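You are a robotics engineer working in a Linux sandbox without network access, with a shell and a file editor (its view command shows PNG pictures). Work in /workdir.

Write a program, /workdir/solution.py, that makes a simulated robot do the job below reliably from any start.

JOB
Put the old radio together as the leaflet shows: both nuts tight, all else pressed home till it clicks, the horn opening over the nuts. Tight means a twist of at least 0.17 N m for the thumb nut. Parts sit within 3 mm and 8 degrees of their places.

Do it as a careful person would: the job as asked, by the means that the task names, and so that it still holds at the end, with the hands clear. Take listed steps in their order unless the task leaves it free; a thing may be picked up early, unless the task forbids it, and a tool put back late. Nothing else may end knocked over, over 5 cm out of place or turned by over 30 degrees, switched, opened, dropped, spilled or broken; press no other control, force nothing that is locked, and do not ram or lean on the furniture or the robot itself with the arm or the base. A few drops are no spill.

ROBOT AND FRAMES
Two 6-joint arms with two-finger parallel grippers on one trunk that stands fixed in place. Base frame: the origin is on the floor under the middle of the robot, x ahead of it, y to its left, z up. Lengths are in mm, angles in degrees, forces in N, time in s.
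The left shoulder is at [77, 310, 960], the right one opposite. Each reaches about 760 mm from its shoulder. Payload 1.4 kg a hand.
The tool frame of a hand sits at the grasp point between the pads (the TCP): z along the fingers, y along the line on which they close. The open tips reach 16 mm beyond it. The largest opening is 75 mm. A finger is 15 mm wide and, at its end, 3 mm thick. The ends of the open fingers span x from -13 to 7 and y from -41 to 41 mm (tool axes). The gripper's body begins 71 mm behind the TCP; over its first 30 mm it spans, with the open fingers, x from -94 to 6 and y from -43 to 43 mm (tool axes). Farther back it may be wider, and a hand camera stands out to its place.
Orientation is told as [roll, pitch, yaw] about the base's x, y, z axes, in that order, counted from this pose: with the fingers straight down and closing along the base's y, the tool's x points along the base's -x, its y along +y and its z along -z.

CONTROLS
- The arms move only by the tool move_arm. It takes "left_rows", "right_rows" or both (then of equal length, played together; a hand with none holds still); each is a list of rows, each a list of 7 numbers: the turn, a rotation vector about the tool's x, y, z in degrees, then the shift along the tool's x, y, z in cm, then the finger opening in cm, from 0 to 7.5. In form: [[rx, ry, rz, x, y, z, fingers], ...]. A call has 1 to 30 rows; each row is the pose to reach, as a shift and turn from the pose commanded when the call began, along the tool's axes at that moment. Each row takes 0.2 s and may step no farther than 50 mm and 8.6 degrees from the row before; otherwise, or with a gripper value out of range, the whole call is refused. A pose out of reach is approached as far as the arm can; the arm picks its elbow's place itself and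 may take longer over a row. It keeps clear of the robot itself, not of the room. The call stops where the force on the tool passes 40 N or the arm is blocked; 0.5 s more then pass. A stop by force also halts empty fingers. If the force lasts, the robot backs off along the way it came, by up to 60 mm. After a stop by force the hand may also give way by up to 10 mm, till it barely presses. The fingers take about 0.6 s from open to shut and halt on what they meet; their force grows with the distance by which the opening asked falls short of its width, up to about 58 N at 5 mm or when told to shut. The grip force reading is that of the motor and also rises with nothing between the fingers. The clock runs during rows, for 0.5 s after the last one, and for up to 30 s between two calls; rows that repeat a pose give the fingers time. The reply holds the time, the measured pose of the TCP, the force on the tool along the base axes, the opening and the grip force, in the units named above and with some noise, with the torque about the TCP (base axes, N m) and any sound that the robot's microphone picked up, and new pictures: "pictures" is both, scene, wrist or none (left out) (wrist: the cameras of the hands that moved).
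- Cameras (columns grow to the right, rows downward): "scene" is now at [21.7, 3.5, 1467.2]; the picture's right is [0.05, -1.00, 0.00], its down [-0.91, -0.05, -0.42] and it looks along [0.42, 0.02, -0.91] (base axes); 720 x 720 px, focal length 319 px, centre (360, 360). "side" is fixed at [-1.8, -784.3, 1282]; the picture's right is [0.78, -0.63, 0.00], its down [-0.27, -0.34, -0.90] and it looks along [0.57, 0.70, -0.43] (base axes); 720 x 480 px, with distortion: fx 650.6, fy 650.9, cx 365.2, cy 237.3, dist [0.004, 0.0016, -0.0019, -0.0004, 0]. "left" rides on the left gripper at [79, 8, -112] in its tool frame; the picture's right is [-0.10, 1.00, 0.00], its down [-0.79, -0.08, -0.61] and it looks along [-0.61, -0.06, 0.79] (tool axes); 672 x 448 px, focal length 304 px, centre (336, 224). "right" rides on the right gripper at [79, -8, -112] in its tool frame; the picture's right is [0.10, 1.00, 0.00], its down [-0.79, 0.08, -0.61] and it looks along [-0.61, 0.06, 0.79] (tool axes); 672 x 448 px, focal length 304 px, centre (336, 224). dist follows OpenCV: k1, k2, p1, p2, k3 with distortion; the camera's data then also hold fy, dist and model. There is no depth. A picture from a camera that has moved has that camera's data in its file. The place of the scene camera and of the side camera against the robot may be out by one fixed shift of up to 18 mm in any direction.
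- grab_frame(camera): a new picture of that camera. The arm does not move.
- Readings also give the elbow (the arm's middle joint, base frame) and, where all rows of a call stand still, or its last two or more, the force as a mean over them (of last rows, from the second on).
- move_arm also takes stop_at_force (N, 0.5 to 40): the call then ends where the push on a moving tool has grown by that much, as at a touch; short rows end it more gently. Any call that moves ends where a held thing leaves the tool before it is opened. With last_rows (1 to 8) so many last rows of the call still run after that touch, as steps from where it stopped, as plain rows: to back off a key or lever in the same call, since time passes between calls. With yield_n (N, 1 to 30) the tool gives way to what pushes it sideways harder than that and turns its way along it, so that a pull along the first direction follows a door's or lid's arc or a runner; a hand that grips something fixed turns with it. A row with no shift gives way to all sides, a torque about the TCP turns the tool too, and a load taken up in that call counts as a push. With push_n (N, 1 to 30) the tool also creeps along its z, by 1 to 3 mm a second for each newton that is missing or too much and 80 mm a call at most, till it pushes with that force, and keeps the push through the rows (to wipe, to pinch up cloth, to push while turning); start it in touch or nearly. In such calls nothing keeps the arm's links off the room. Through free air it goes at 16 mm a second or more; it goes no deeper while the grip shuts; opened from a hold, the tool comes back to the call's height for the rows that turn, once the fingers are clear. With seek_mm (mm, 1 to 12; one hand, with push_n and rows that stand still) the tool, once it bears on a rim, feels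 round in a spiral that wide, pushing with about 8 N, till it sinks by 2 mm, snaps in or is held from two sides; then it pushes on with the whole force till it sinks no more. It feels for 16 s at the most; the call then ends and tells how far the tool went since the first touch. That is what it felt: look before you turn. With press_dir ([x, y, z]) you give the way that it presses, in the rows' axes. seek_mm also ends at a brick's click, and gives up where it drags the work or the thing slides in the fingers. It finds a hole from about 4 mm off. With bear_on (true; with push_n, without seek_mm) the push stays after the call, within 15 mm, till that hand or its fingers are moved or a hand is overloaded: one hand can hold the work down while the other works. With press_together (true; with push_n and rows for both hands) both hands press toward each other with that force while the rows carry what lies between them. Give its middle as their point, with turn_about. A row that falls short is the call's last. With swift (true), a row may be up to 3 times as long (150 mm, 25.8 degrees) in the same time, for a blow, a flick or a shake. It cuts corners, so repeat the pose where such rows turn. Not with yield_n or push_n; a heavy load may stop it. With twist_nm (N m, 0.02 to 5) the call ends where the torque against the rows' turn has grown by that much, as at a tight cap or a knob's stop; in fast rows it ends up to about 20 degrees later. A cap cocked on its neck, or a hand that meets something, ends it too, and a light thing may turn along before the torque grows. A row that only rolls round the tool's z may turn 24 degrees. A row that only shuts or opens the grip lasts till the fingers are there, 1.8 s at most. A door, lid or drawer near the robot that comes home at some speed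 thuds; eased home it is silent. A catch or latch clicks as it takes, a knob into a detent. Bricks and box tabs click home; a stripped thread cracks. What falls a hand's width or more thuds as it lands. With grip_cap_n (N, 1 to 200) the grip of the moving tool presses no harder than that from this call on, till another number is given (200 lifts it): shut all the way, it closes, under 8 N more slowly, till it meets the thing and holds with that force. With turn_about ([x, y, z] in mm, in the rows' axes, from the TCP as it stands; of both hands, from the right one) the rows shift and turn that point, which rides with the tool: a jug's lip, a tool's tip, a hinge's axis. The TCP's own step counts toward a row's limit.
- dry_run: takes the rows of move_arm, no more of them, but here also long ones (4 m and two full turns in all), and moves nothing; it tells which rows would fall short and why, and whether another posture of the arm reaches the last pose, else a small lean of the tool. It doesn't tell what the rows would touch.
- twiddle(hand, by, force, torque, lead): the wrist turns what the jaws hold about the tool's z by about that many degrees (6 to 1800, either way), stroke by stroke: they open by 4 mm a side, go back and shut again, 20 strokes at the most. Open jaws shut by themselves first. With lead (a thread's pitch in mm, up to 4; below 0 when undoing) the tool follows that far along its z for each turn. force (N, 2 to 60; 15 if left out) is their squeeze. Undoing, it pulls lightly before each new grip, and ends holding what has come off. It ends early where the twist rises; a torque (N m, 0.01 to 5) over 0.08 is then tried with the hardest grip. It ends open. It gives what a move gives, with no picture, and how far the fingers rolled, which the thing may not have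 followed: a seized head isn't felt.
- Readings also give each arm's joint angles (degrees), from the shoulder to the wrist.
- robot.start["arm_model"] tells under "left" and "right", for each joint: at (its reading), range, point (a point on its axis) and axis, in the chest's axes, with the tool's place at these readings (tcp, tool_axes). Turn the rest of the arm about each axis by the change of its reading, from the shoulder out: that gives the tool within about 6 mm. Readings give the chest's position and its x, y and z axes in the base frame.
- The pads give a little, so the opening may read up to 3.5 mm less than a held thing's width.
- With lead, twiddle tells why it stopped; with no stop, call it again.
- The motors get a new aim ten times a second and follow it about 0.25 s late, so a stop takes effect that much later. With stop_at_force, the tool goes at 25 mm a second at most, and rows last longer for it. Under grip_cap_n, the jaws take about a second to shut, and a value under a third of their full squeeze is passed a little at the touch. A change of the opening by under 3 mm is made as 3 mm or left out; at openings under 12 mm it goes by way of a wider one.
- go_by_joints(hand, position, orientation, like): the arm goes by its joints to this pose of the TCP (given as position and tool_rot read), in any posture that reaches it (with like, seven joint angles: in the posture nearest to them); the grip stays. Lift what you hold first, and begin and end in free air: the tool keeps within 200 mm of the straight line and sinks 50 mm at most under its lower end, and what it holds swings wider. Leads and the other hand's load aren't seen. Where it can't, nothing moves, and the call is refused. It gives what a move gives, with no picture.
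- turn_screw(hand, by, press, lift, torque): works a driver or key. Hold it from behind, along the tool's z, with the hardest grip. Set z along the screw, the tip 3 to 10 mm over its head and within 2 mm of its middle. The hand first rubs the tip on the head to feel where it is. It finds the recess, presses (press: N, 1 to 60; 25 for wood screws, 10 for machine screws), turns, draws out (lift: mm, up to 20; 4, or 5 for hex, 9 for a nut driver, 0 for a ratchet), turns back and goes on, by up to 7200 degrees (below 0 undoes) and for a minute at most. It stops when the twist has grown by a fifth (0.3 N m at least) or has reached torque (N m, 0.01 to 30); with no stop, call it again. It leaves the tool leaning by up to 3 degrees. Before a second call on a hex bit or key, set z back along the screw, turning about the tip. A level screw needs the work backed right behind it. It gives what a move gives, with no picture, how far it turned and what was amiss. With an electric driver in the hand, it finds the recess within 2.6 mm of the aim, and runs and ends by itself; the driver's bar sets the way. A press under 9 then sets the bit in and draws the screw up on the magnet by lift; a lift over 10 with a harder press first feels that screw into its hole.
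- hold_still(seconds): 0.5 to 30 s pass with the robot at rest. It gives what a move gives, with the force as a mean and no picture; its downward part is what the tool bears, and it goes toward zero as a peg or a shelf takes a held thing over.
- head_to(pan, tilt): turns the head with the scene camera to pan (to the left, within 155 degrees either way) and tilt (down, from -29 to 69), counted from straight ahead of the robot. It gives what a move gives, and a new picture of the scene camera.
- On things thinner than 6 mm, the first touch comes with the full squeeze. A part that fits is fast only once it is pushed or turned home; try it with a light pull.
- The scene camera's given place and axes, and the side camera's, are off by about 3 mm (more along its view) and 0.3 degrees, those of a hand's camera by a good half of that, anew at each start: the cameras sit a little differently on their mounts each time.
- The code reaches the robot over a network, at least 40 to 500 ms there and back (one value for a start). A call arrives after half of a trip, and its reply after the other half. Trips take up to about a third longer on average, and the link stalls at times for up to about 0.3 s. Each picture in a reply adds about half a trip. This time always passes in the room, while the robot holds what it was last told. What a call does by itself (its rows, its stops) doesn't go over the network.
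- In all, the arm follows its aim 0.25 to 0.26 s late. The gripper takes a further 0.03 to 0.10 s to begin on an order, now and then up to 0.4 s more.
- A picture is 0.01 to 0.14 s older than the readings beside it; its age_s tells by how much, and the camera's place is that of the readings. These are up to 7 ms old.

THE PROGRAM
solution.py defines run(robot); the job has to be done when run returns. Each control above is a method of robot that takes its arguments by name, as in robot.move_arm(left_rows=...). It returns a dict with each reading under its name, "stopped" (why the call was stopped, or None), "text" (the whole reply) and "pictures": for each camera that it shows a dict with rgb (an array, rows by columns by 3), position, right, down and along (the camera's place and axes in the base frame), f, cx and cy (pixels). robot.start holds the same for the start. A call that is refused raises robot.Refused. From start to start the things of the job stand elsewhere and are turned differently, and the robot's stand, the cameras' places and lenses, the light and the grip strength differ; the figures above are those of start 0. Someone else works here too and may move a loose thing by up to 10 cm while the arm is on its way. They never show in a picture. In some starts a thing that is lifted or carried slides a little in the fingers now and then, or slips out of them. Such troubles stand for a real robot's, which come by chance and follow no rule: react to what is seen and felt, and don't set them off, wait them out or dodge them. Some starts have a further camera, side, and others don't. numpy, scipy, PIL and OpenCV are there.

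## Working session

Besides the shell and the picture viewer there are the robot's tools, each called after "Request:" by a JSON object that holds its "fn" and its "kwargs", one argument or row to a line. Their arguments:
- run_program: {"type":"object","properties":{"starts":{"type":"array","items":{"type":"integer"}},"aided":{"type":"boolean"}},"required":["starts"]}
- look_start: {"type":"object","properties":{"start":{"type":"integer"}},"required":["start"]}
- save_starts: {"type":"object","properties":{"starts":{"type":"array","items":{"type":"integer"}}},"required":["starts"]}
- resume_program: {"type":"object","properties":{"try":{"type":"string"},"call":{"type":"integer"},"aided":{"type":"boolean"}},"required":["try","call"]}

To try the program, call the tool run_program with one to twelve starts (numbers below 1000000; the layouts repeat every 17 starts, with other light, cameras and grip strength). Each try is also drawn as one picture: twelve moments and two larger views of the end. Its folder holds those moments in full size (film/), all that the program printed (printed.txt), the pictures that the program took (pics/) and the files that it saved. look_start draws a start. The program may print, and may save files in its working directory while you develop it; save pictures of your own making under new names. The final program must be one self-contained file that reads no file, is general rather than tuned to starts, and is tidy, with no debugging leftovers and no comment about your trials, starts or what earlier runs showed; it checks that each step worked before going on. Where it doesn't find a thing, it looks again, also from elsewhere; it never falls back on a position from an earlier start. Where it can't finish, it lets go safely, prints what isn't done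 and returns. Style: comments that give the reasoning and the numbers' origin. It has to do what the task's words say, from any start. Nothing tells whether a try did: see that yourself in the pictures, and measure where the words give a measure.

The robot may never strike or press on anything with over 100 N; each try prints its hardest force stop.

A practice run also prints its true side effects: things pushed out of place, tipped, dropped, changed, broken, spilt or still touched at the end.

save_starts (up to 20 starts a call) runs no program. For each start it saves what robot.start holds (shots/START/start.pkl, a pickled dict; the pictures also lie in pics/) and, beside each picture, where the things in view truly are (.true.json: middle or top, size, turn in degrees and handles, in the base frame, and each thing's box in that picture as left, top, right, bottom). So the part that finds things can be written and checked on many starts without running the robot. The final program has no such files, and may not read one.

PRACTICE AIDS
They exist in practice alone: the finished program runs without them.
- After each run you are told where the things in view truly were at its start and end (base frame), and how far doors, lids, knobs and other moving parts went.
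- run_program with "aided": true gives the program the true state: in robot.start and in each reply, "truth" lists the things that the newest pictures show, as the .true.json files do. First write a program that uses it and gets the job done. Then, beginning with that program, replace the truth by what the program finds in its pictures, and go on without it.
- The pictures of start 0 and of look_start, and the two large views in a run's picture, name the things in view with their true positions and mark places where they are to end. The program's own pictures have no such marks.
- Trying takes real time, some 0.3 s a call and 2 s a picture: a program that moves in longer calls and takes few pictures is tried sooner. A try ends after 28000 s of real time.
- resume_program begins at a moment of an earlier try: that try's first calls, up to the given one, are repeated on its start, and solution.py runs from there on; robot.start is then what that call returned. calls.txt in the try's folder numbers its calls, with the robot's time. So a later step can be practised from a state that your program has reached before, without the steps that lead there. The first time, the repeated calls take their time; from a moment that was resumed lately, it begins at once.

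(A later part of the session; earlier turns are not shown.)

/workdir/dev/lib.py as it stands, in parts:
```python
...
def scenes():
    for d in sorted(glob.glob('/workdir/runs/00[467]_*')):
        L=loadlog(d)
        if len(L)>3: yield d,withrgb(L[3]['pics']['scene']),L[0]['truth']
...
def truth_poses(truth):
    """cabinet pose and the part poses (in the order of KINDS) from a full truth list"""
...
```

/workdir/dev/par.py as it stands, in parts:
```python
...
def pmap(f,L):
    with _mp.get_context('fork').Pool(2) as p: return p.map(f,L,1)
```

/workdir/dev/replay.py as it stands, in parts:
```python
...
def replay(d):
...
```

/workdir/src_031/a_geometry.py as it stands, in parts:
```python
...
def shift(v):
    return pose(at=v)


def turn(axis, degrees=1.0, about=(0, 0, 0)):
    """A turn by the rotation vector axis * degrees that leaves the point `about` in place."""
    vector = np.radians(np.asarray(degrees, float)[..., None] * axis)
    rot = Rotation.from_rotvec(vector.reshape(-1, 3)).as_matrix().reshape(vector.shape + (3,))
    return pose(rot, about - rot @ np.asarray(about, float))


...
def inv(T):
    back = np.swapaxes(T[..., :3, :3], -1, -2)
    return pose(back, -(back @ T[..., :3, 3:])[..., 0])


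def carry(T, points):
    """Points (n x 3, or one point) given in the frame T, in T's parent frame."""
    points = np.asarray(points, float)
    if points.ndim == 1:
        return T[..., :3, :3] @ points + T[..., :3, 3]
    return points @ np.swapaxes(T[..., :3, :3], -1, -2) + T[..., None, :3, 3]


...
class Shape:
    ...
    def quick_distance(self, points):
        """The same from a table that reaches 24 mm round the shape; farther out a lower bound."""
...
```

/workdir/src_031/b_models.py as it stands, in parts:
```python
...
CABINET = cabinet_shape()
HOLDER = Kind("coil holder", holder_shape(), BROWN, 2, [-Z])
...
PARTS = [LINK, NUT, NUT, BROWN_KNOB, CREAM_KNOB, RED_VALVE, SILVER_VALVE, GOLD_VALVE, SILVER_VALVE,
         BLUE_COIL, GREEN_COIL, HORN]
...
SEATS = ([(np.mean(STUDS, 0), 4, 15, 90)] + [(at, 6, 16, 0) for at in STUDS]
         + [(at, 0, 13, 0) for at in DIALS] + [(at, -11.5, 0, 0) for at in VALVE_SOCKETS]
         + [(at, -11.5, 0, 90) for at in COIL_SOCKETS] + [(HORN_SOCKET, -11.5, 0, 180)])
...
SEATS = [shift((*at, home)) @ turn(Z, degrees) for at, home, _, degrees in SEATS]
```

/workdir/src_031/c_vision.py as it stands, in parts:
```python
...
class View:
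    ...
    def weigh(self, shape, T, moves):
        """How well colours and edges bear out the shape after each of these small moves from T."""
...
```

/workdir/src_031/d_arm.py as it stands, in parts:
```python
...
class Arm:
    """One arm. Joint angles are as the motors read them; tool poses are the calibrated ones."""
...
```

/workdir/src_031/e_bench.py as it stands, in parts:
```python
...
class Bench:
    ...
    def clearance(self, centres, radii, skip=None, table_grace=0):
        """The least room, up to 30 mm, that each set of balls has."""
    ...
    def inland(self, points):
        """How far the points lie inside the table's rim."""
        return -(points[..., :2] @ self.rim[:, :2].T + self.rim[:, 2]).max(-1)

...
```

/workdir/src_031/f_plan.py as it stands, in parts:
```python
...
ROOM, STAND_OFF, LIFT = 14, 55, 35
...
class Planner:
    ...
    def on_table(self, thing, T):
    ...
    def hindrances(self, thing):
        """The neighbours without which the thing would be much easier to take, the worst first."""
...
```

```bash
cd /workdir && cat > dev/t59.py <<'EOF'
"""parts moved by up to 100 mm: which can no hand take?"""
import os;os.environ['OMP_NUM_THREADS']='1';os.environ['OPENBLAS_NUM_THREADS']='1'
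exec(open('/workdir/dev/lib.py').read());exec(open('/workdir/dev/replay.py').read());from par import pmap
B=pickle.load(open('dev/benches.pkl','rb'));TR={d:t for d,p,t in scenes()}
def setup(d):
    b=Bench();b.cabinet,b.table,b.wall,b.rim,Ts=B[d];b.wall=b.cabinet[0,3]+119
    cab,TT=truth_poses(TR[d]);off=b.cabinet@inv(cab)
    for th,T,T2 in zip(b.things,Ts,TT): th.T=T if th.kind not in (HOLDER,) else off@T2
    arms=[Arm(_R,'left'),Arm(_R,'right')]
    for a in arms: a.errors[8]=b.table-740
    return b,Planner(b,arms)
def one(d):
    b,P=setup(d);r=np.random.default_rng(int(d[-2:]));out=[]
    for n,(th,seat) in enumerate(zip(b.things,SEATS)):
        T0=th.T;k=0
        for _ in range(200):
            if k>=int(os.environ.get('K',5)): break
            v=r.uniform(-100,100,2)
            if not 30<np.linalg.norm(v)<100: continue
            T=shift((*v,0))@turn(Z,r.uniform(-180,180),carry(T0,th.kind.shape.middle))@T0
            pts=carry(T,th.kind.shape.sparse);b.wall+=10
            ok=b.clearance(pts,0,th,99)>2 and b.inland(pts).min()>0;b.wall-=10
            if not ok: continue
            k+=1;th.T=T;c=P.on_table(th,T).costs.min();h=P.hindrances(th) if c==np.inf else []
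            out.append((d,n,T,c,len(h)))
        th.T=None;th.place=seat
    return out
if __name__=='__main__':
    R=sum(pmap(one,list(B)),[]);pickle.dump(R,open('dev/moved.pkl','wb'))
    bad=[r for r in R if r[3]==np.inf and not r[4]];print(len(R),'infeasible',len(bad),'helped by neighbours',sum(r[3]==np.inf and r[4]>0 for r in R))
    for d,n,T,c,h in bad:
        b,P=setup(d);pts=carry(T,PARTS[n].shape.sparse)
        print('L%d'%(int(d[-2:])%17),PARTS[n].name,carry(T,PARTS[n].shape.middle).round(),'z',T[:3,2].round(1),'wall %.0f cab %.0f'%(b.wall+10-pts[:,0].max(),CABINET.quick_distance(carry(inv(b.cabinet),pts)).min()))
EOF
time python dev/t59.py
```

```text
960 infeasible 1 helped by neighbours 11
L4 silver valve [700. 235. 766.] z [ 0.2 -1.   0.1] wall 4 cab 89
real	0m21.986s
user	0m38.563s
sys	0m0.256s
```

```bash
cd /workdir && cat > dev/t60.py <<'EOF'
"""a valve along the wall"""
exec(open('/workdir/dev/t59.py').read().split('def one')[0])
for L,y in ((6,335),(4,330),(2,300)):
  d=[d for d in B if int(d[-2:])%17==L][0];b,P=setup(d)
  for th,seat in zip(b.things[:5],SEATS): th.T=None;th.place=seat
  for th in b.things[6:]: th.T=None
  th=b.things[5];w0=b.wall
  for room in (14,7):
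    print('L',L,'room',room,'wall',round(w0))
    for yaw in (90,-90,75,60):
        row=[]
        for gap in (0,4,8,12,16,20,25,30):
            T=shift((0,b.cabinet[1,3]+y,b.table))@turn(Z,yaw)@th.kind.rests[0]
            T=shift((w0-gap-carry(T,th.kind.shape.points)[:,0].max())*X)@T;th.T=T
            ROOM=room;Planner.weigh.__defaults__=(room,STAND_OFF)
            st=P.on_table(th,T);c=st.costs.min();g=np.unravel_index(st.costs.argmin(),st.costs.shape)[1]
            row.append('%d:%.1f(w%.0f)'%(gap,c,th.kind.widths[g]))
        print('   yaw',yaw,*row)
EOF
python dev/t60.py
```

```text
L 6 room 14 wall 654
   yaw 90 0:9.2(w22) 4:7.2(w22) 8:6.3(w22) 12:6.0(w22) 16:5.8(w22) 20:5.7(w22) 25:5.6(w22) 30:5.6(w22)
   yaw -90 0:11.2(w22) 4:7.9(w22) 8:6.5(w22) 12:6.1(w22) 16:5.8(w22) 20:5.7(w22) 25:5.6(w22) 30:5.6(w22)
   yaw 75 0:8.7(w26) 4:8.2(w26) 8:7.7(w22) 12:6.4(w22) 16:6.0(w22) 20:5.8(w22) 25:5.7(w22) 30:5.6(w22)
   yaw 60 0:4.1(w26) 4:3.7(w33) 8:2.3(w33) 12:2.1(w33) 16:1.9(w33) 20:1.7(w33) 25:1.6(w33) 30:1.6(w33)
L 6 room 7 wall 654
   yaw 90 0:7.6(w22) 4:6.5(w22) 8:6.0(w22) 12:5.8(w22) 16:5.7(w22) 20:5.6(w22) 25:5.5(w22) 30:5.5(w22)
   yaw -90 0:8.1(w22) 4:6.7(w22) 8:6.1(w22) 12:5.8(w22) 16:5.7(w22) 20:5.6(w22) 25:5.5(w22) 30:5.5(w22)
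   yaw 75 0:6.7(w26) 4:6.4(w26) 8:6.2(w26) 12:6.0(w22) 16:5.8(w22) 20:5.6(w22) 25:5.5(w22) 30:5.5(w22)
   yaw 60 0:4.0(w26) 4:2.5(w33) 8:2.0(w33) 12:1.9(w33) 16:1.8(w33) 20:1.7(w33) 25:1.6(w33) 30:1.6(w33)
L 4 room 14 wall 713
   yaw 90 0:9.6(w22) 4:8.0(w22) 8:7.5(w22) 12:7.3(w22) 16:7.1(w22) 20:7.0(w22) 25:7.0(w22) 30:7.0(w22)
   yaw -90 0:11.2(w22) 4:8.4(w22) 8:7.7(w22) 12:7.4(w22) 16:7.2(w22) 20:7.1(w22) 25:7.1(w22) 30:7.1(w22)
   yaw 75 0:inf(w33) 4:11.3(w22) 8:8.4(w22) 12:7.7(w22) 16:7.4(w22) 20:7.2(w22) 25:7.1(w22) 30:7.1(w22)
   yaw 60 0:11.2(w26) 4:9.4(w33) 8:7.8(w33) 12:7.2(w33) 16:7.0(w33) 20:6.8(w33) 25:6.7(w33) 30:6.5(w22)
L 4 room 7 wall 713
   yaw 90 0:7.8(w22) 4:7.3(w22) 8:7.0(w22) 12:6.8(w22) 16:6.7(w22) 20:6.7(w22) 25:6.6(w22) 30:6.6(w22)
   yaw -90 0:8.1(w22) 4:7.6(w22) 8:7.2(w22) 12:6.9(w22) 16:6.8(w22) 20:6.7(w22) 25:6.7(w22) 30:6.7(w22)
   yaw 75 0:9.5(w22) 4:8.2(w22) 8:7.5(w22) 12:7.1(w22) 16:6.9(w22) 20:6.8(w22) 25:6.7(w22) 30:6.7(w22)
   yaw 60 0:9.4(w22) 4:8.1(w22) 8:7.1(w33) 12:6.6(w33) 16:6.4(w33) 20:6.3(w33) 25:6.2(w33) 30:6.1(w33)
L 2 room 14 wall 650
   yaw 90 0:9.2(w22) 4:7.1(w22) 8:6.3(w22) 12:5.9(w22) 16:5.8(w22) 20:5.6(w22) 25:5.6(w22) 30:5.6(w22)
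   yaw -90 0:11.2(w22) 4:7.8(w22) 8:6.5(w22) 12:6.0(w22) 16:5.8(w22) 20:5.7(w22) 25:5.6(w22) 30:5.6(w22)
   yaw 75 0:8.9(w26) 4:8.4(w26) 8:7.7(w22) 12:6.4(w22) 16:6.0(w22) 20:5.8(w22) 25:4.2(w33) 30:2.8(w33)
   yaw 60 0:7.8(w26) 4:4.9(w33) 8:3.6(w33) 12:3.1(w33) 16:3.0(w33) 20:2.9(w33) 25:2.7(w33) 30:2.5(w33)
L 2 room 7 wall 650
   yaw 90 0:7.5(w22) 4:6.4(w22) 8:6.0(w22) 12:5.8(w22) 16:5.6(w22) 20:5.5(w22) 25:5.5(w22) 30:5.5(w22)
   yaw -90 0:8.1(w22) 4:6.7(w22) 8:6.1(w22) 12:5.8(w22) 16:5.7(w22) 20:5.6(w22) 25:5.5(w22) 30:5.5(w22)
   yaw 75 0:6.8(w26) 4:6.6(w26) 8:6.4(w26) 12:6.0(w22) 16:5.9(w22) 20:5.7(w22) 25:4.2(w33) 30:2.7(w33)
   yaw 60 0:5.9(w33) 4:3.8(w33) 8:3.2(w33) 12:3.0(w33) 16:3.0(w33) 20:2.9(w33) 25:2.7(w33) 30:2.5(w33)
```

```bash
cd /workdir && cat > dev/t61.py <<'EOF'
"""parts hard against the cabinet or the holder"""
exec(open('/workdir/dev/t59.py').read().split('def one')[0])
def one(a):
  L,n=a
  d=[d for d in B if int(d[-2:])%17==L][0];b,P=setup(d)
  for th,seat in zip(b.things[:n],SEATS): th.T=None;th.place=seat
  for th in b.things[n+1:]: th.T=None
  th=b.things[n];s='L%d %s\n'%(L,th.kind.name);global ROOM
  for room in (14,7):
    ROOM=room;Planner.weigh.__defaults__=(room,STAND_OFF);s+='  room %2d'%room
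    for side,way in (('front',-X),('left',Y),('right',-Y)):
      s+=' | '+side
      for yaw in (0,180,20,90):
        row=[]
        for gap in (0.5,6):
            T=shift((*b.cabinet[:2,3],b.table))@turn(Z,yaw+(90 if side=='front' else 0))@th.kind.rests[0]
            k=np.arange(60,300,.5);Ts=shift(np.outer(k,way))@T
            T=Ts[np.argmax(CABINET.quick_distance(carry(inv(b.cabinet)@Ts,th.kind.shape.sparse).reshape(-1,3)).reshape(len(k),-1).min(1)>gap)];th.T=T
            row.append('%.0f'%P.on_table(th,T).costs.min())
        s+=' '+'/'.join(row)
    s+='\n'
  print(s,end='',flush=True)
pmap(one,[(L,n) for L in (6,4) for n in (0,1,3,4,5,8,9)])
EOF
time python dev/t61.py
```

```text
L6 link
  room 14 | front 5/3 5/3 2/2 1/1 | left 3/2 3/2 3/2 1/1 | right 3/2 3/2 2/1 1/1
  room  7 | front 5/3 5/3 2/2 1/1 | left 3/2 3/2 3/2 1/1 | right 3/2 3/2 2/1 1/1
L6 thumb nut
  room 14 | front 3/2 3/2 4/3 3/2 | left 2/2 2/2 3/2 2/2 | right 2/2 2/2 2/2 2/2
  room  7 | front 3/2 3/2 4/2 3/2 | left 2/2 2/2 3/2 2/2 | right 2/2 2/2 2/2 2/2
L6 brown knob
  room 14 | front 2/1 2/1 2/1 2/1 | left 1/1 1/1 1/1 1/1 | right 1/1 1/1 1/1 1/1
  room  7 | front 2/1 2/1 2/1 2/1 | left 1/1 1/1 1/1 1/1 | right 1/1 1/1 1/1 1/1
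L6 cream knob
  room 14 | front 3/2 3/2 3/2 3/2 | left 2/1 2/1 2/1 2/1 | right 2/1 2/1 2/1 2/1
  room  7 | front 3/2 3/2 3/2 3/2 | left 2/1 2/1 2/1 2/1 | right 2/1 2/1 2/1 2/1
L6 red valve
  room 14 | front inf/7 inf/7 4/2 1/1 | left 18/7 inf/7 4/4 1/1 | right inf/7 inf/7 5/4 1/1
  room  7 | front 9/6 12/6 4/2 1/1 | left 10/6 11/6 4/4 1/1 | right 15/7 9/6 4/3 1/1
L6 silver valve
  room 14 | front inf/7 inf/7 4/2 1/1 | left 18/7 inf/7 4/4 1/1 | right inf/7 inf/7 5/4 1/1
  room  7 | front 9/6 12/6 4/2 1/1 | left 10/6 11/6 4/4 1/1 | right 15/7 9/6 4/3 1/1
L4 link
  room 14 | front 5/3 5/3 3/2 1/1 | left 10/7 10/7 3/2 3/2 | right inf/inf inf/inf 5/3 2/2
  room  7 | front 5/3 5/3 2/2 1/1 | left 10/7 10/7 3/2 3/2 | right inf/inf inf/inf 3/2 2/1
L6 blue coil
  room 14 | front 5/5 5/5 5/3 2/2 | left 5/5 5/5 5/5 2/2 | right inf/inf 6/6 4/3 2/2
  room  7 | front 5/4 5/5 4/3 2/2 | left 5/4 5/5 5/5 2/2 | right inf/11 6/6 3/3 2/2
L4 thumb nut
  room 14 | front 3/2 3/2 4/3 3/2 | left 8/3 8/3 4/3 8/3 | right 9/3 9/3 7/4 9/3
  room  7 | front 3/2 3/2 4/2 3/2 | left 6/3 6/3 4/3 6/3 | right 6/3 6/3 6/3 6/3
L4 brown knob
  room 14 | front 2/1 2/1 2/1 2/1 | left 3/2 3/2 2/2 3/2 | right 2/2 2/2 2/2 2/2
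  room  7 | front 2/1 2/1 2/1 2/1 | left 3/2 3/2 2/2 3/2 | right 2/2 2/2 2/1 2/2
L4 cream knob
  room 14 | front 3/2 3/2 3/2 3/2 | left 6/3 6/3 3/2 6/3 | right 4/2 5/2 5/2 5/2
  room  7 | front 3/2 3/2 3/2 3/2 | left 5/3 5/3 3/2 5/3 | right 4/2 4/2 5/2 4/2
L4 red valve
  room 14 | front inf/7 inf/7 4/2 1/1 | left inf/7 inf/7 6/6 3/3 | right inf/8 inf/7 5/4 7/6
  room  7 | front 9/6 12/6 4/2 1/1 | left 10/7 11/7 6/6 3/3 | right 15/7 10/6 4/3 6/6
L4 silver valve
  room 14 | front inf/7 inf/7 4/2 1/1 | left inf/7 inf/7 6/6 3/3 | right inf/8 inf/7 5/4 7/6
  room  7 | front 9/6 12/6 4/2 1/1 | left 10/7 11/7 6/6 3/3 | right 15/7 10/6 4/3 6/6
L4 blue coil
  room 14 | front 5/5 5/5 5/4 2/2 | left 5/5 5/5 5/5 3/3 | right inf/inf 6/6 4/3 3/3
  room  7 | front 5/4 5/5 4/3 2/2 | left 5/5 5/5 5/5 3/3 | right inf/11 6/6 3/3 3/3
real	0m17.407s
user	0m29.068s
sys	0m0.250s
```

```bash
cd /workdir && wc -l src/*.py && cat src/f_plan.py
```

```text
   291 src/a_geometry.py
   222 src/b_models.py
   285 src/c_vision.py
   313 src/d_arm.py
   518 src/e_bench.py
   394 src/f_plan.py
   716 src/g_work.py
   143 src/z_debug.py
  2882 total


# ---------------------------------------------------------------------------------------------
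# Planning: which hand takes a part how, whether it has to be laid down on the way, and by which
# route the arm goes. Costs are in no unit; laying a part down and taking it again counts 5.
# ---------------------------------------------------------------------------------------------

# The fingers open this much wider than the part, come from this far back along their own line,
# and a part is lifted or lowered straight by this much.
ROOM, STAND_OFF, LIFT = 14, 55, 35
# To let go of a part that sits in its place, less will do.
RELEASE = 6
# The parts click at 11 to 25 N. The horn does so only within 2 degrees of upright, which at its
# top is 5 mm, a sixth of TIPPY.
PUSH, TIPPY = 21, 30

# One carry of a thing: by which arm and grip, from where to where, and whether that is its seat.
Move = namedtuple("Move", "thing arm grip start end final")


def keep_sound_grips(kind):
    """Drops the grips in which, or on the way to which, the hand meets the part elsewhere."""
    def room(gaps, off):
        centres = carry(kind.grips @ shift(off), hand_at(gaps))
        near = kind.shape.quick_distance(centres.reshape(-1, 3)).reshape(centres.shape[:2])
        return (near - HAND_BALLS[:, 3]).min(1)

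    sound = room(kind.widths + 1, 0 * X) > -0.6
    if kind in (GREEN_COIL, BLUE_COIL):
        # A coil's ring stands out beyond its base, so a hand that is a little off would catch it.
        sound &= np.minimum(room(kind.widths + 5, 3 * X), room(kind.widths + 5, -3 * X)) > -0.6
    for back in range(0, STAND_OFF, 9):
        sound &= room(kind.widths + ROOM, -back * Z) > 2.5
    kind.grips, kind.widths, kind.costs = kind.grips[sound], kind.widths[sound], kind.costs[sound]


for _kind in set(PARTS):
    keep_sound_grips(_kind)


def squared(kind, T):
    """The same pose of a round part, spun so that its y axis is level if it lies."""
    if not kind.round or abs(T[2, 2]) > 0.9:
        return T
    return T @ turn(Z, np.degrees(np.arctan2(T[2, 1], T[2, 0])))


def tipping(arm, T, tools):
    """How far the hand's command strays sideways for a push on the horn, weighed by its height.

    The wrist's stiffness is known to a sixth, and that much of this goes into tipping the horn.
    """
    wound = arm.wound(arm.joints(tools), PUSH * unit(T[:3, 3] - tools[..., :3, 3]))
    astray = np.linalg.norm((arm.tool(wound) - tools)[..., :2, 3], axis=-1)
    return astray * (tools - T)[..., 2, 3] / 150


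def reach_cost(arm, tools, back=STAND_OFF):
    """How hard it is for the arm to be at these poses, above them and back from them."""
    q = np.array([arm.joints(T)
                  for T in (tools, shift(LIFT * Z) @ tools, tools @ shift(-back * Z))])
    slack = arm.slack(q).min(0)
    # How many mm the arm could still stretch: near its full length a degree is worth very little.
    spare = 2 * UPPER_ARM * (1 - np.cos(np.radians(q[..., 2].min(0) - STRETCHED) / 2))
    costs = 2.5 * np.exp(-np.maximum(slack, 0) / 6) + 3 * np.exp(-spare / 10)
    return np.where(slack > 0, costs, np.inf)


def room_cost(bench, arm, thing, tools, widths, room, back, table_grace):
    """How near the hand comes to other things at these poses and on its way there and back."""
    stages = [(tools @ shift(-way * Z), widths + room, way / 8)
              for way in back * np.r_[0, 0.2, 0.5, 1]]
    stages += [(shift(way * Z) @ tools, widths, way / 8) for way in (0, LIFT / 2, LIFT)]
    near = np.min([bench.clearance(*arm.balls(arm.joints(T), gap), thing, table_grace) - spare
                   for T, gap, spare in stages], 0)
    return np.where(near > 1, 8 / np.maximum(near, 1), np.inf)


def table_grips(kind, T, level):
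    """The spins and grips by which a part that lies like T can be taken, with their costs."""
    spins, grips = grid(range(len(kind.spins)), range(len(kind.grips))).astype(int).T
    tools = T @ kind.spins[spins] @ kind.grips[grips]
    some = tools[:, 2, 2] < 0.2
    spins, grips, tools = spins[some], grips[some], tools[some]
    heights = carry(tools, hand_at(kind.widths[grips] + ROOM))[..., 2] - HAND_BALLS[:, 3] - level
    height, camera = heights.min(1), carry(tools, (79, 0, -112))[:, 2] - level
    # Pads that close aslant shove the part, and a camera near the table sees depths badly.
    costs = (np.minimum((tools[:, 2, 1] / 0.2) ** 2, 2.5) + np.maximum(90 - camera, 0) / 40
             + 4 / np.maximum(height, 1) + kind.costs[grips])
    return spins[height > 0], grips[height > 0], costs[height > 0]


class Stop:
    """A pose at which a part is taken or left, and for each hand and grip the best way to."""

    def __init__(self, T, grip_count):
        self.T, self.checked = T, False
        self.costs, self.spins = np.full((2, grip_count), np.inf), np.zeros((2, grip_count), int)

    def note(self, hand, spins, grips, costs):
        self.costs[hand] = np.inf
        order = np.argsort(-costs)
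        self.costs[hand, grips[order]], self.spins[hand, grips[order]] = costs[order], spins[order]


class Planner:
    def __init__(self, bench, arms):
        self.bench, self.arms, self.random = bench, arms, np.random.default_rng(0)

    def weigh(self, arm, thing, T, spins, grips, costs, room=ROOM, back=STAND_OFF):
        tools = T @ thing.kind.spins[spins] @ thing.kind.grips[grips]
        costs = costs + reach_cost(arm, tools, back)
        some = np.isfinite(costs)
        if some.any():
            widths, table_grace = thing.kind.widths[grips[some]], 30 * (room == ROOM)
            costs[some] += room_cost(self.bench, arm, thing, tools[some], widths, room, back,
                                     table_grace)
        return costs

    def on_table(self, thing, T):
        kind = thing.kind
        stop = Stop(squared(kind, T), len(kind.grips))
        # If it seems to lie in the table, it is the table's height that is out.
        level = min(self.bench.level(carry(T, kind.shape.middle)),
                    carry(T, kind.shape.points)[:, 2].min())
        spins, grips, costs = table_grips(kind, stop.T, level)
        for hand, arm in enumerate(self.arms):
            stop.note(hand, spins, grips, self.weigh(arm, thing, stop.T, spins, grips, costs))
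        stop.checked = True
        return stop

    def at_seat(self, thing, T, seated=False):
        kind = thing.kind
        room, back = (ROOM, STAND_OFF) if seated or kind is HORN else (RELEASE, 30)
        stop = Stop(T, len(kind.grips))
        spins, grips = grid(range(len(kind.spins)), range(len(kind.grips))).astype(int).T
        # The camera has to see the panel from above.
        camera = T @ kind.spins[spins] @ kind.grips[grips] @ self.arms[0].mount
        height = camera[:, 2, 3] - self.bench.cabinet[2, 3]
        grazing = np.interp(height, (15, 32, 70), (5, 1.3, 0))
        base = kind.costs[grips] + np.where(height > 15, grazing, np.inf)
        if kind is not HORN:
            # The picture ends 36 degrees from its middle, and the socket should lie well in it.
            _, down, along = carry(inv(camera), T[:3, 3]).T
            base += np.maximum(np.degrees(np.arctan2(np.abs(down), along)) - 26, 0) / 3
            # Nor should the parts that are in place already hide it.
            marks = np.c_[T[:2, 3] + grid((-9, 9), (-9, 9)), [self.bench.cabinet[2, 3] + 17] * 4]
            some = np.isfinite(base)
            base[some] += 6 * self.bench.hidden(marks, camera[some, :3, 3] + 10 * Z, thing).mean(1)
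        if kind in (RED_VALVE, SILVER_VALVE, GOLD_VALVE):
            # From above a valve's bulb hides its base, and all the more if it is held by its tip.
            steep = np.maximum(30 - angle(camera[:, :3, 3] - T[:3, 3], Z), 0)
            base += steep / 8 + (4 + steep / 2) * (kind.grips[grips, 2, 3] > 65)
        for hand, arm in enumerate(self.arms):
            if kind is NUT:
                costs = self.weigh(arm, thing, T, spins, grips, base, RELEASE, 0)
                costs = stroke_costs(costs.reshape(len(kind.spins), -1)).ravel()
                # A hand that leans far sweeps low over the panel as it turns, and feels badly.
                costs += np.maximum(angle(kind.grips[grips, :3, 2], -Z) - 22, 0) / 3
            else:
                costs = self.weigh(arm, thing, T, spins, grips, base, room, back)
                # The joints need room to wind up for the push, and the less of that the better.
                some = np.isfinite(costs)
                tools = T @ kind.spins[spins[some]] @ kind.grips[grips[some]]
                q, thrust, gently = arm.joints(tools), -Z, np.full(len(tools), kind is LINK)
                if kind is HORN:
                    # A grip that would tip it can still set it in, for another to press it home.
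                    thrust, tips = unit(T[:3, 3] - tools[:, :3, 3]), tipping(arm, T, tools)
                    gently = (tips > TIPPY) & (not seated)
                    costs[some] += np.where(gently, 7, tips / 6)
                wound = arm.wound(q, np.where(gently, 6, PUSH)[:, None] * thrust)
                # At 20 degrees a wrist joint counts as blocked.
                most = np.abs(wound - q).max(1)
                costs[some] += (most / 20 + np.maximum(most - 15, 0) / 2
                                + np.maximum(-arm.slack(wound), 0))
            stop.note(hand, spins, grips, costs)
        return stop

    def spare_places(self, thing, rests, away_from=None):
        """Stops on the free table, weighed by reach alone as yet."""
        bench, kind, stops = self.bench, thing.kind, []
        spots = grid(range(250, int(bench.wall), 40), range(-560, 561, 40), [bench.table])
        spots = spots[bench.inland(spots) > 45]
        if away_from:
            apart = np.linalg.norm(spots - away_from.middle, axis=1)
            spots = spots[apart > 110 + kind.shape.radius]
        for rest in rests:
            poses = (shift(spots)[:, None] @ kind.lying((0, 0, 0), 20, [rest])).reshape(-1, 4, 4)
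            poses = poses @ inv(rest) @ squared(kind, rest)
            outline = kind.shape.sparse[::len(kind.shape.sparse) // 40 + 1]
            room = bench.clearance(carry(poses, outline), 0, thing, table_grace=99)
            poses, room = poses[room > 16], room[room > 16]
            spins, grips, base = table_grips(kind, squared(kind, rest), 0)
            least = np.full(len(kind.grips), np.inf)
            np.minimum.at(least, grips, base)
            spins, grips, base = [a[base < least[grips] + 0.3] for a in (spins, grips, base)]
            tools = poses[:, None] @ (kind.spins[spins] @ kind.grips[grips])
            new = [Stop(T, len(kind.grips)) for T in poses]
            # What slips from the fingers near the table's rim goes over it; what stands tall tips.
            risk = (30 / room + np.maximum(130 - bench.inland(poses[:, :3, 3]), 0) / 40
                    + max(carry(rest, kind.shape.middle)[2] - 60, 0) / 8)
            for hand, arm in enumerate(self.arms):
                costs = base + reach_cost(arm, tools) + risk[:, None]
                for stop, row in zip(new, costs):
                    stop.note(hand, spins, grips, row)
            stops += new
        return stops

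    def best_move(self, thing, costs, first, last, final):
        """The move from one stop to another by the hand and grip that cost least; or None."""
        if costs.min() == np.inf:
            return None
        hand, grip = np.unravel_index(costs.argmin(), costs.shape)
        start, end = [stop.T @ thing.kind.spins[stop.spins[hand, grip]] for stop in (first, last)]
        TRACE("plan", thing, hand, grip, costs.min(), first.costs[hand, grip], last.costs[hand, grip], final)
        return Move(thing, self.arms[hand], grip, start, end, final)

    def resting_place(self, arm):
        """Poses of part and tool to lay the held part down as it sits in the fingers; or None."""
        thing = copy.copy(arm.held)
        thing.kind = kind = copy.copy(thing.kind)
        kind.grips, kind.widths = inv(arm.grip)[None], np.array([arm.opening])
        kind.costs = np.zeros(1)
        hand, at = self.arms.index(arm), arm.part[:3, 3]

        def cost(stop):
            return stop.costs[hand, 0] + np.linalg.norm(stop.T[:3, 3] - at) / 150

        rests = kind.rests[:kind.usual if thing.lost is None else None]
        stops = sorted(self.spare_places(thing, rests), key=cost)
        stop = min([self.on_table(thing, stop.T) for stop in stops[:30]], key=cost, default=None)
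        if stop is None or cost(stop) == np.inf:
            return None
        end = stop.T @ kind.spins[stop.spins[hand, 0]]
        return end, end @ kind.grips[0]

    def next_move(self, thing, shunned, away_from=None):
        """The first move of the cheapest way to the thing's seat, or None.

        shunned:   an extra cost for each hand and grip, for those that went wrong before.
        away_from: another thing; this one is then only to be moved out of that one's way.
        """
        kind, seat = thing.kind, self.bench.cabinet @ SEATS[self.bench.things.index(thing)]
        first, last = self.on_table(thing, thing.T), self.at_seat(thing, seat)
        take, fit = first.costs + shunned, last.costs + shunned
        best, target = take + fit + (np.inf if away_from else 0), last
        stops, tipped = [], []
        if 9 < best.min() and take.min() < np.inf:
            # What has fallen over may have to lie on its side once more before it is right again.
            tilt = angle(thing.T[:3, 2], Z) * (kind.rests[0][2, 2] > 0.99)
            fallen = thing.lost is not None or tilt > 25
            stops = self.spare_places(thing, kind.rests[:None if fallen else kind.usual], away_from)
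            # Near the table a hand turns a low part by some 80 degrees at the most. So it may be
            # set down askew, as nearly upright as can be, to topple on from there.
            askew = [kind.posed(turn(X, left)) for left in tilt - np.arange(40, 91, 10) if left > 0]
            tipped = self.spare_places(thing, askew, away_from)
        if stops or tipped:
            hopes = np.r_[[np.nan] * len(stops),
                          [15 + angle(stop.T[:3, 2], Z) / 3 for stop in tipped]]
            stops, firm = stops + tipped, np.isnan(hopes)
            costs = np.array([stop.costs for stop in stops])
            for _ in range(200):
                # What it costs from each spare place on, directly or by way of one more.
                direct = np.where(firm, (costs + fit).min((1, 2)), hopes)
                onward = 5 + (costs + direct[:, None, None]).min(0)
                rest = np.where(firm, np.minimum(direct, (costs + onward).min((1, 2))), hopes)
                total = take + 5 + costs + rest[:, None, None]
                k = total.min((1, 2)).argmin()
                if total[k].min() >= best.min():
                    break
                used = [k]
                if rest[k] < direct[k]:
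                    hand, grip = np.unravel_index((costs[k] + onward).argmin(), onward.shape)
                    used.append((costs[:, hand, grip] + direct).argmin())
                if all(stops[i].checked for i in used):
                    best, target = total[k], stops[k]
                    break
                for i in used:
                    if not stops[i].checked:
                        stops[i] = self.on_table(thing, stops[i].T)
                        costs[i] = np.maximum(costs[i], stops[i].costs)
        return self.best_move(thing, best, first, target, target is last)

    def seated_move(self, thing, shunned):
        """The best grip on a part that is in its place but has yet to be turned or pressed home."""
        stop = self.at_seat(thing, self.bench.cabinet @ thing.place, True)
        return self.best_move(thing, stop.costs + 2 * shunned, stop, stop, True)

    def hindrances(self, thing):
        """The neighbours without which the thing would be much easier to take, the worst first."""
        def cost_without(others):
            poses = [(other.T, other.known) for other in others]
            for other in others:
                other.T = other.known = None
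            cost = self.on_table(thing, thing.T).costs.min()
            for other, (T, known) in zip(others, poses):
                other.T, other.known = T, known
            return cost

        others = [other for other in self.bench.neighbours(thing, 90) if other.kind is not HOLDER]
        now, costs = cost_without([]), {other: cost_without([other]) for other in others}
        helpful = sorted([other for other in others if costs[other] < now - 5], key=costs.get)
        # It may take more than one to free it.
        return helpful or (others if now == np.inf and cost_without(others) < now else [])

    def other(self, arm):
        return self.arms[arm is self.arms[0]]

    def apart(self, arm, centres, radii):
        """The least room that each set of balls has from the other arm and its load."""
        other = self.other(arm)
        if other.away:
            return np.full(centres.shape[:-2], np.inf)
        balls, sizes = other.balls(other.q, other.opening)
        room = cdist(centres.reshape(-1, 3), balls[sizes > 8]) - sizes[sizes > 8]
        room = room.min(1)
        if other.held:
            points = carry(inv(other.part), centres.reshape(-1, 3))
            room = np.minimum(room, other.held.kind.shape.quick_distance(points))
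        return (room.reshape(centres.shape[:-1]) - radii).min(-1)

    def route(self, arm, goal, spare=0):
        """Joint angles on a clear way to `goal`: the straight one, bent as little as needs be."""
        share = (1 - np.cos(np.linspace(0, np.pi, 36))) / 2
        way = arm.q + share[:, None] * (goal - arm.q)
        waves = np.sin(np.pi * np.outer(share, (1, 2, 3))) / (1, 2, 4)

        def placed(q):
            centres, radii = arm.balls(q, arm.gap, arm.held is not None)
            return centres, np.minimum(self.bench.clearance(centres, radii + spare, arm.held),
                                       self.apart(arm, centres, radii + 10))

        def shortfall(q):
            """By how many mm of room, and degrees of the joints' ranges, these poses fall short."""
            centres, room = placed(q)
            # Near its ends the way need not be freer than they are.
            wanted = np.min([there + 0.12 * np.linalg.norm(centres - end, axis=-1).max(-1)
                             for end, there in zip(*ends)], 0)
            tight = min(arm.slack(arm.q), arm.slack(goal), 2) - arm.slack(q)
            return np.maximum(np.minimum(wanted, 24) - 2 - room, 0) + np.maximum(tight, 0)

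        def lowered(way):
            """The same way, but only as high as it must be; None if that is not clear."""
            tools = arm.tool(way)
            trials, (first, last) = np.repeat(tools[None], 30, 0), tools[[0, -1], 2, 3]
            trials[..., 2, 3] = min(first, last) + 10 * np.arange(30)[:, None]
            needs = trials[shortfall(arm.joints(trials)).argmin(0), 0, 2, 3]
            # The arm cuts corners by up to 15 mm, so it rises that much sooner and sinks later.
            needs = (needs * (cdist(tools[:, :2, 3], tools[:, :2, 3]) < 15)).max(1)
            tools[:, 2, 3] = arch(share, np.r_[first, needs[1:-1], last])
            way = arm.paced(arm.joints(tools), 0.2)
            return way if shortfall(way).max() < 3 else None

        ends = placed(way[[0, -1]])
        # What slips from the fingers should not fall far.
        if arm.held and (low := lowered(way)) is not None:
            return low
        bend, worst = np.zeros((3, 6)), shortfall(way).max()
        for attempt in range(25):
            if worst == 0:
                break
            bends = bend + self.random.normal(0, 1, (16, 3, 6)) * (4, 5, 5, 6, 6, 8)
            if attempt == 0:
                # Drawing back the shoulder and raising the forearm lifts the hand.
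                bends[:], raises = 0, (0, -6, -14, -26)
                bends[:, 0, 1:4] = grid(raises, raises) @ [[1, 0, 0.5], [0, 1, -0.5]]
            short = shortfall(way + waves @ bends).max(1)
            k = np.argmin(short + 0.01 * np.abs(bends).sum((1, 2)))
            if short[k] < worst:
                bend, worst = bends[k], short[k]
        if worst > 6:
            raise Setback("no clear way for the arm")
        low = lowered(way + waves @ bend) if arm.held else None
        return way + waves @ bend if low is None else low


def arch(places, heights):
    """The heights of a string drawn tight over these ones."""
    a, b, at = np.ix_(*[range(len(places))] * 3)
    shares = (places[at] - places[a]) / np.maximum(places[b] - places[a], 1e-9)
    chords = heights[a] + shares * (heights[b] - heights[a])
    return np.where((a <= at) & (at <= b), chords, 0).max((0, 1))


def stroke_costs(costs):
    """For a nut the costs by spin and grip go by how far the hand can then turn it clockwise."""
    free, run = np.isfinite(costs), np.zeros(costs.shape)
    worst, going = np.where(free, costs, 0), free
    for steps in range(1, 13):
        going = going & np.roll(free, steps, 0)
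        run += going
        worst = np.where(going, np.maximum(worst, np.roll(costs, steps, 0)), worst)
    # Spins are 15 degrees apart, the nut's flats 45.
    return np.where(run >= 3, 0.3 * worst + 6 / np.maximum(run // 3, 1), np.inf)
```

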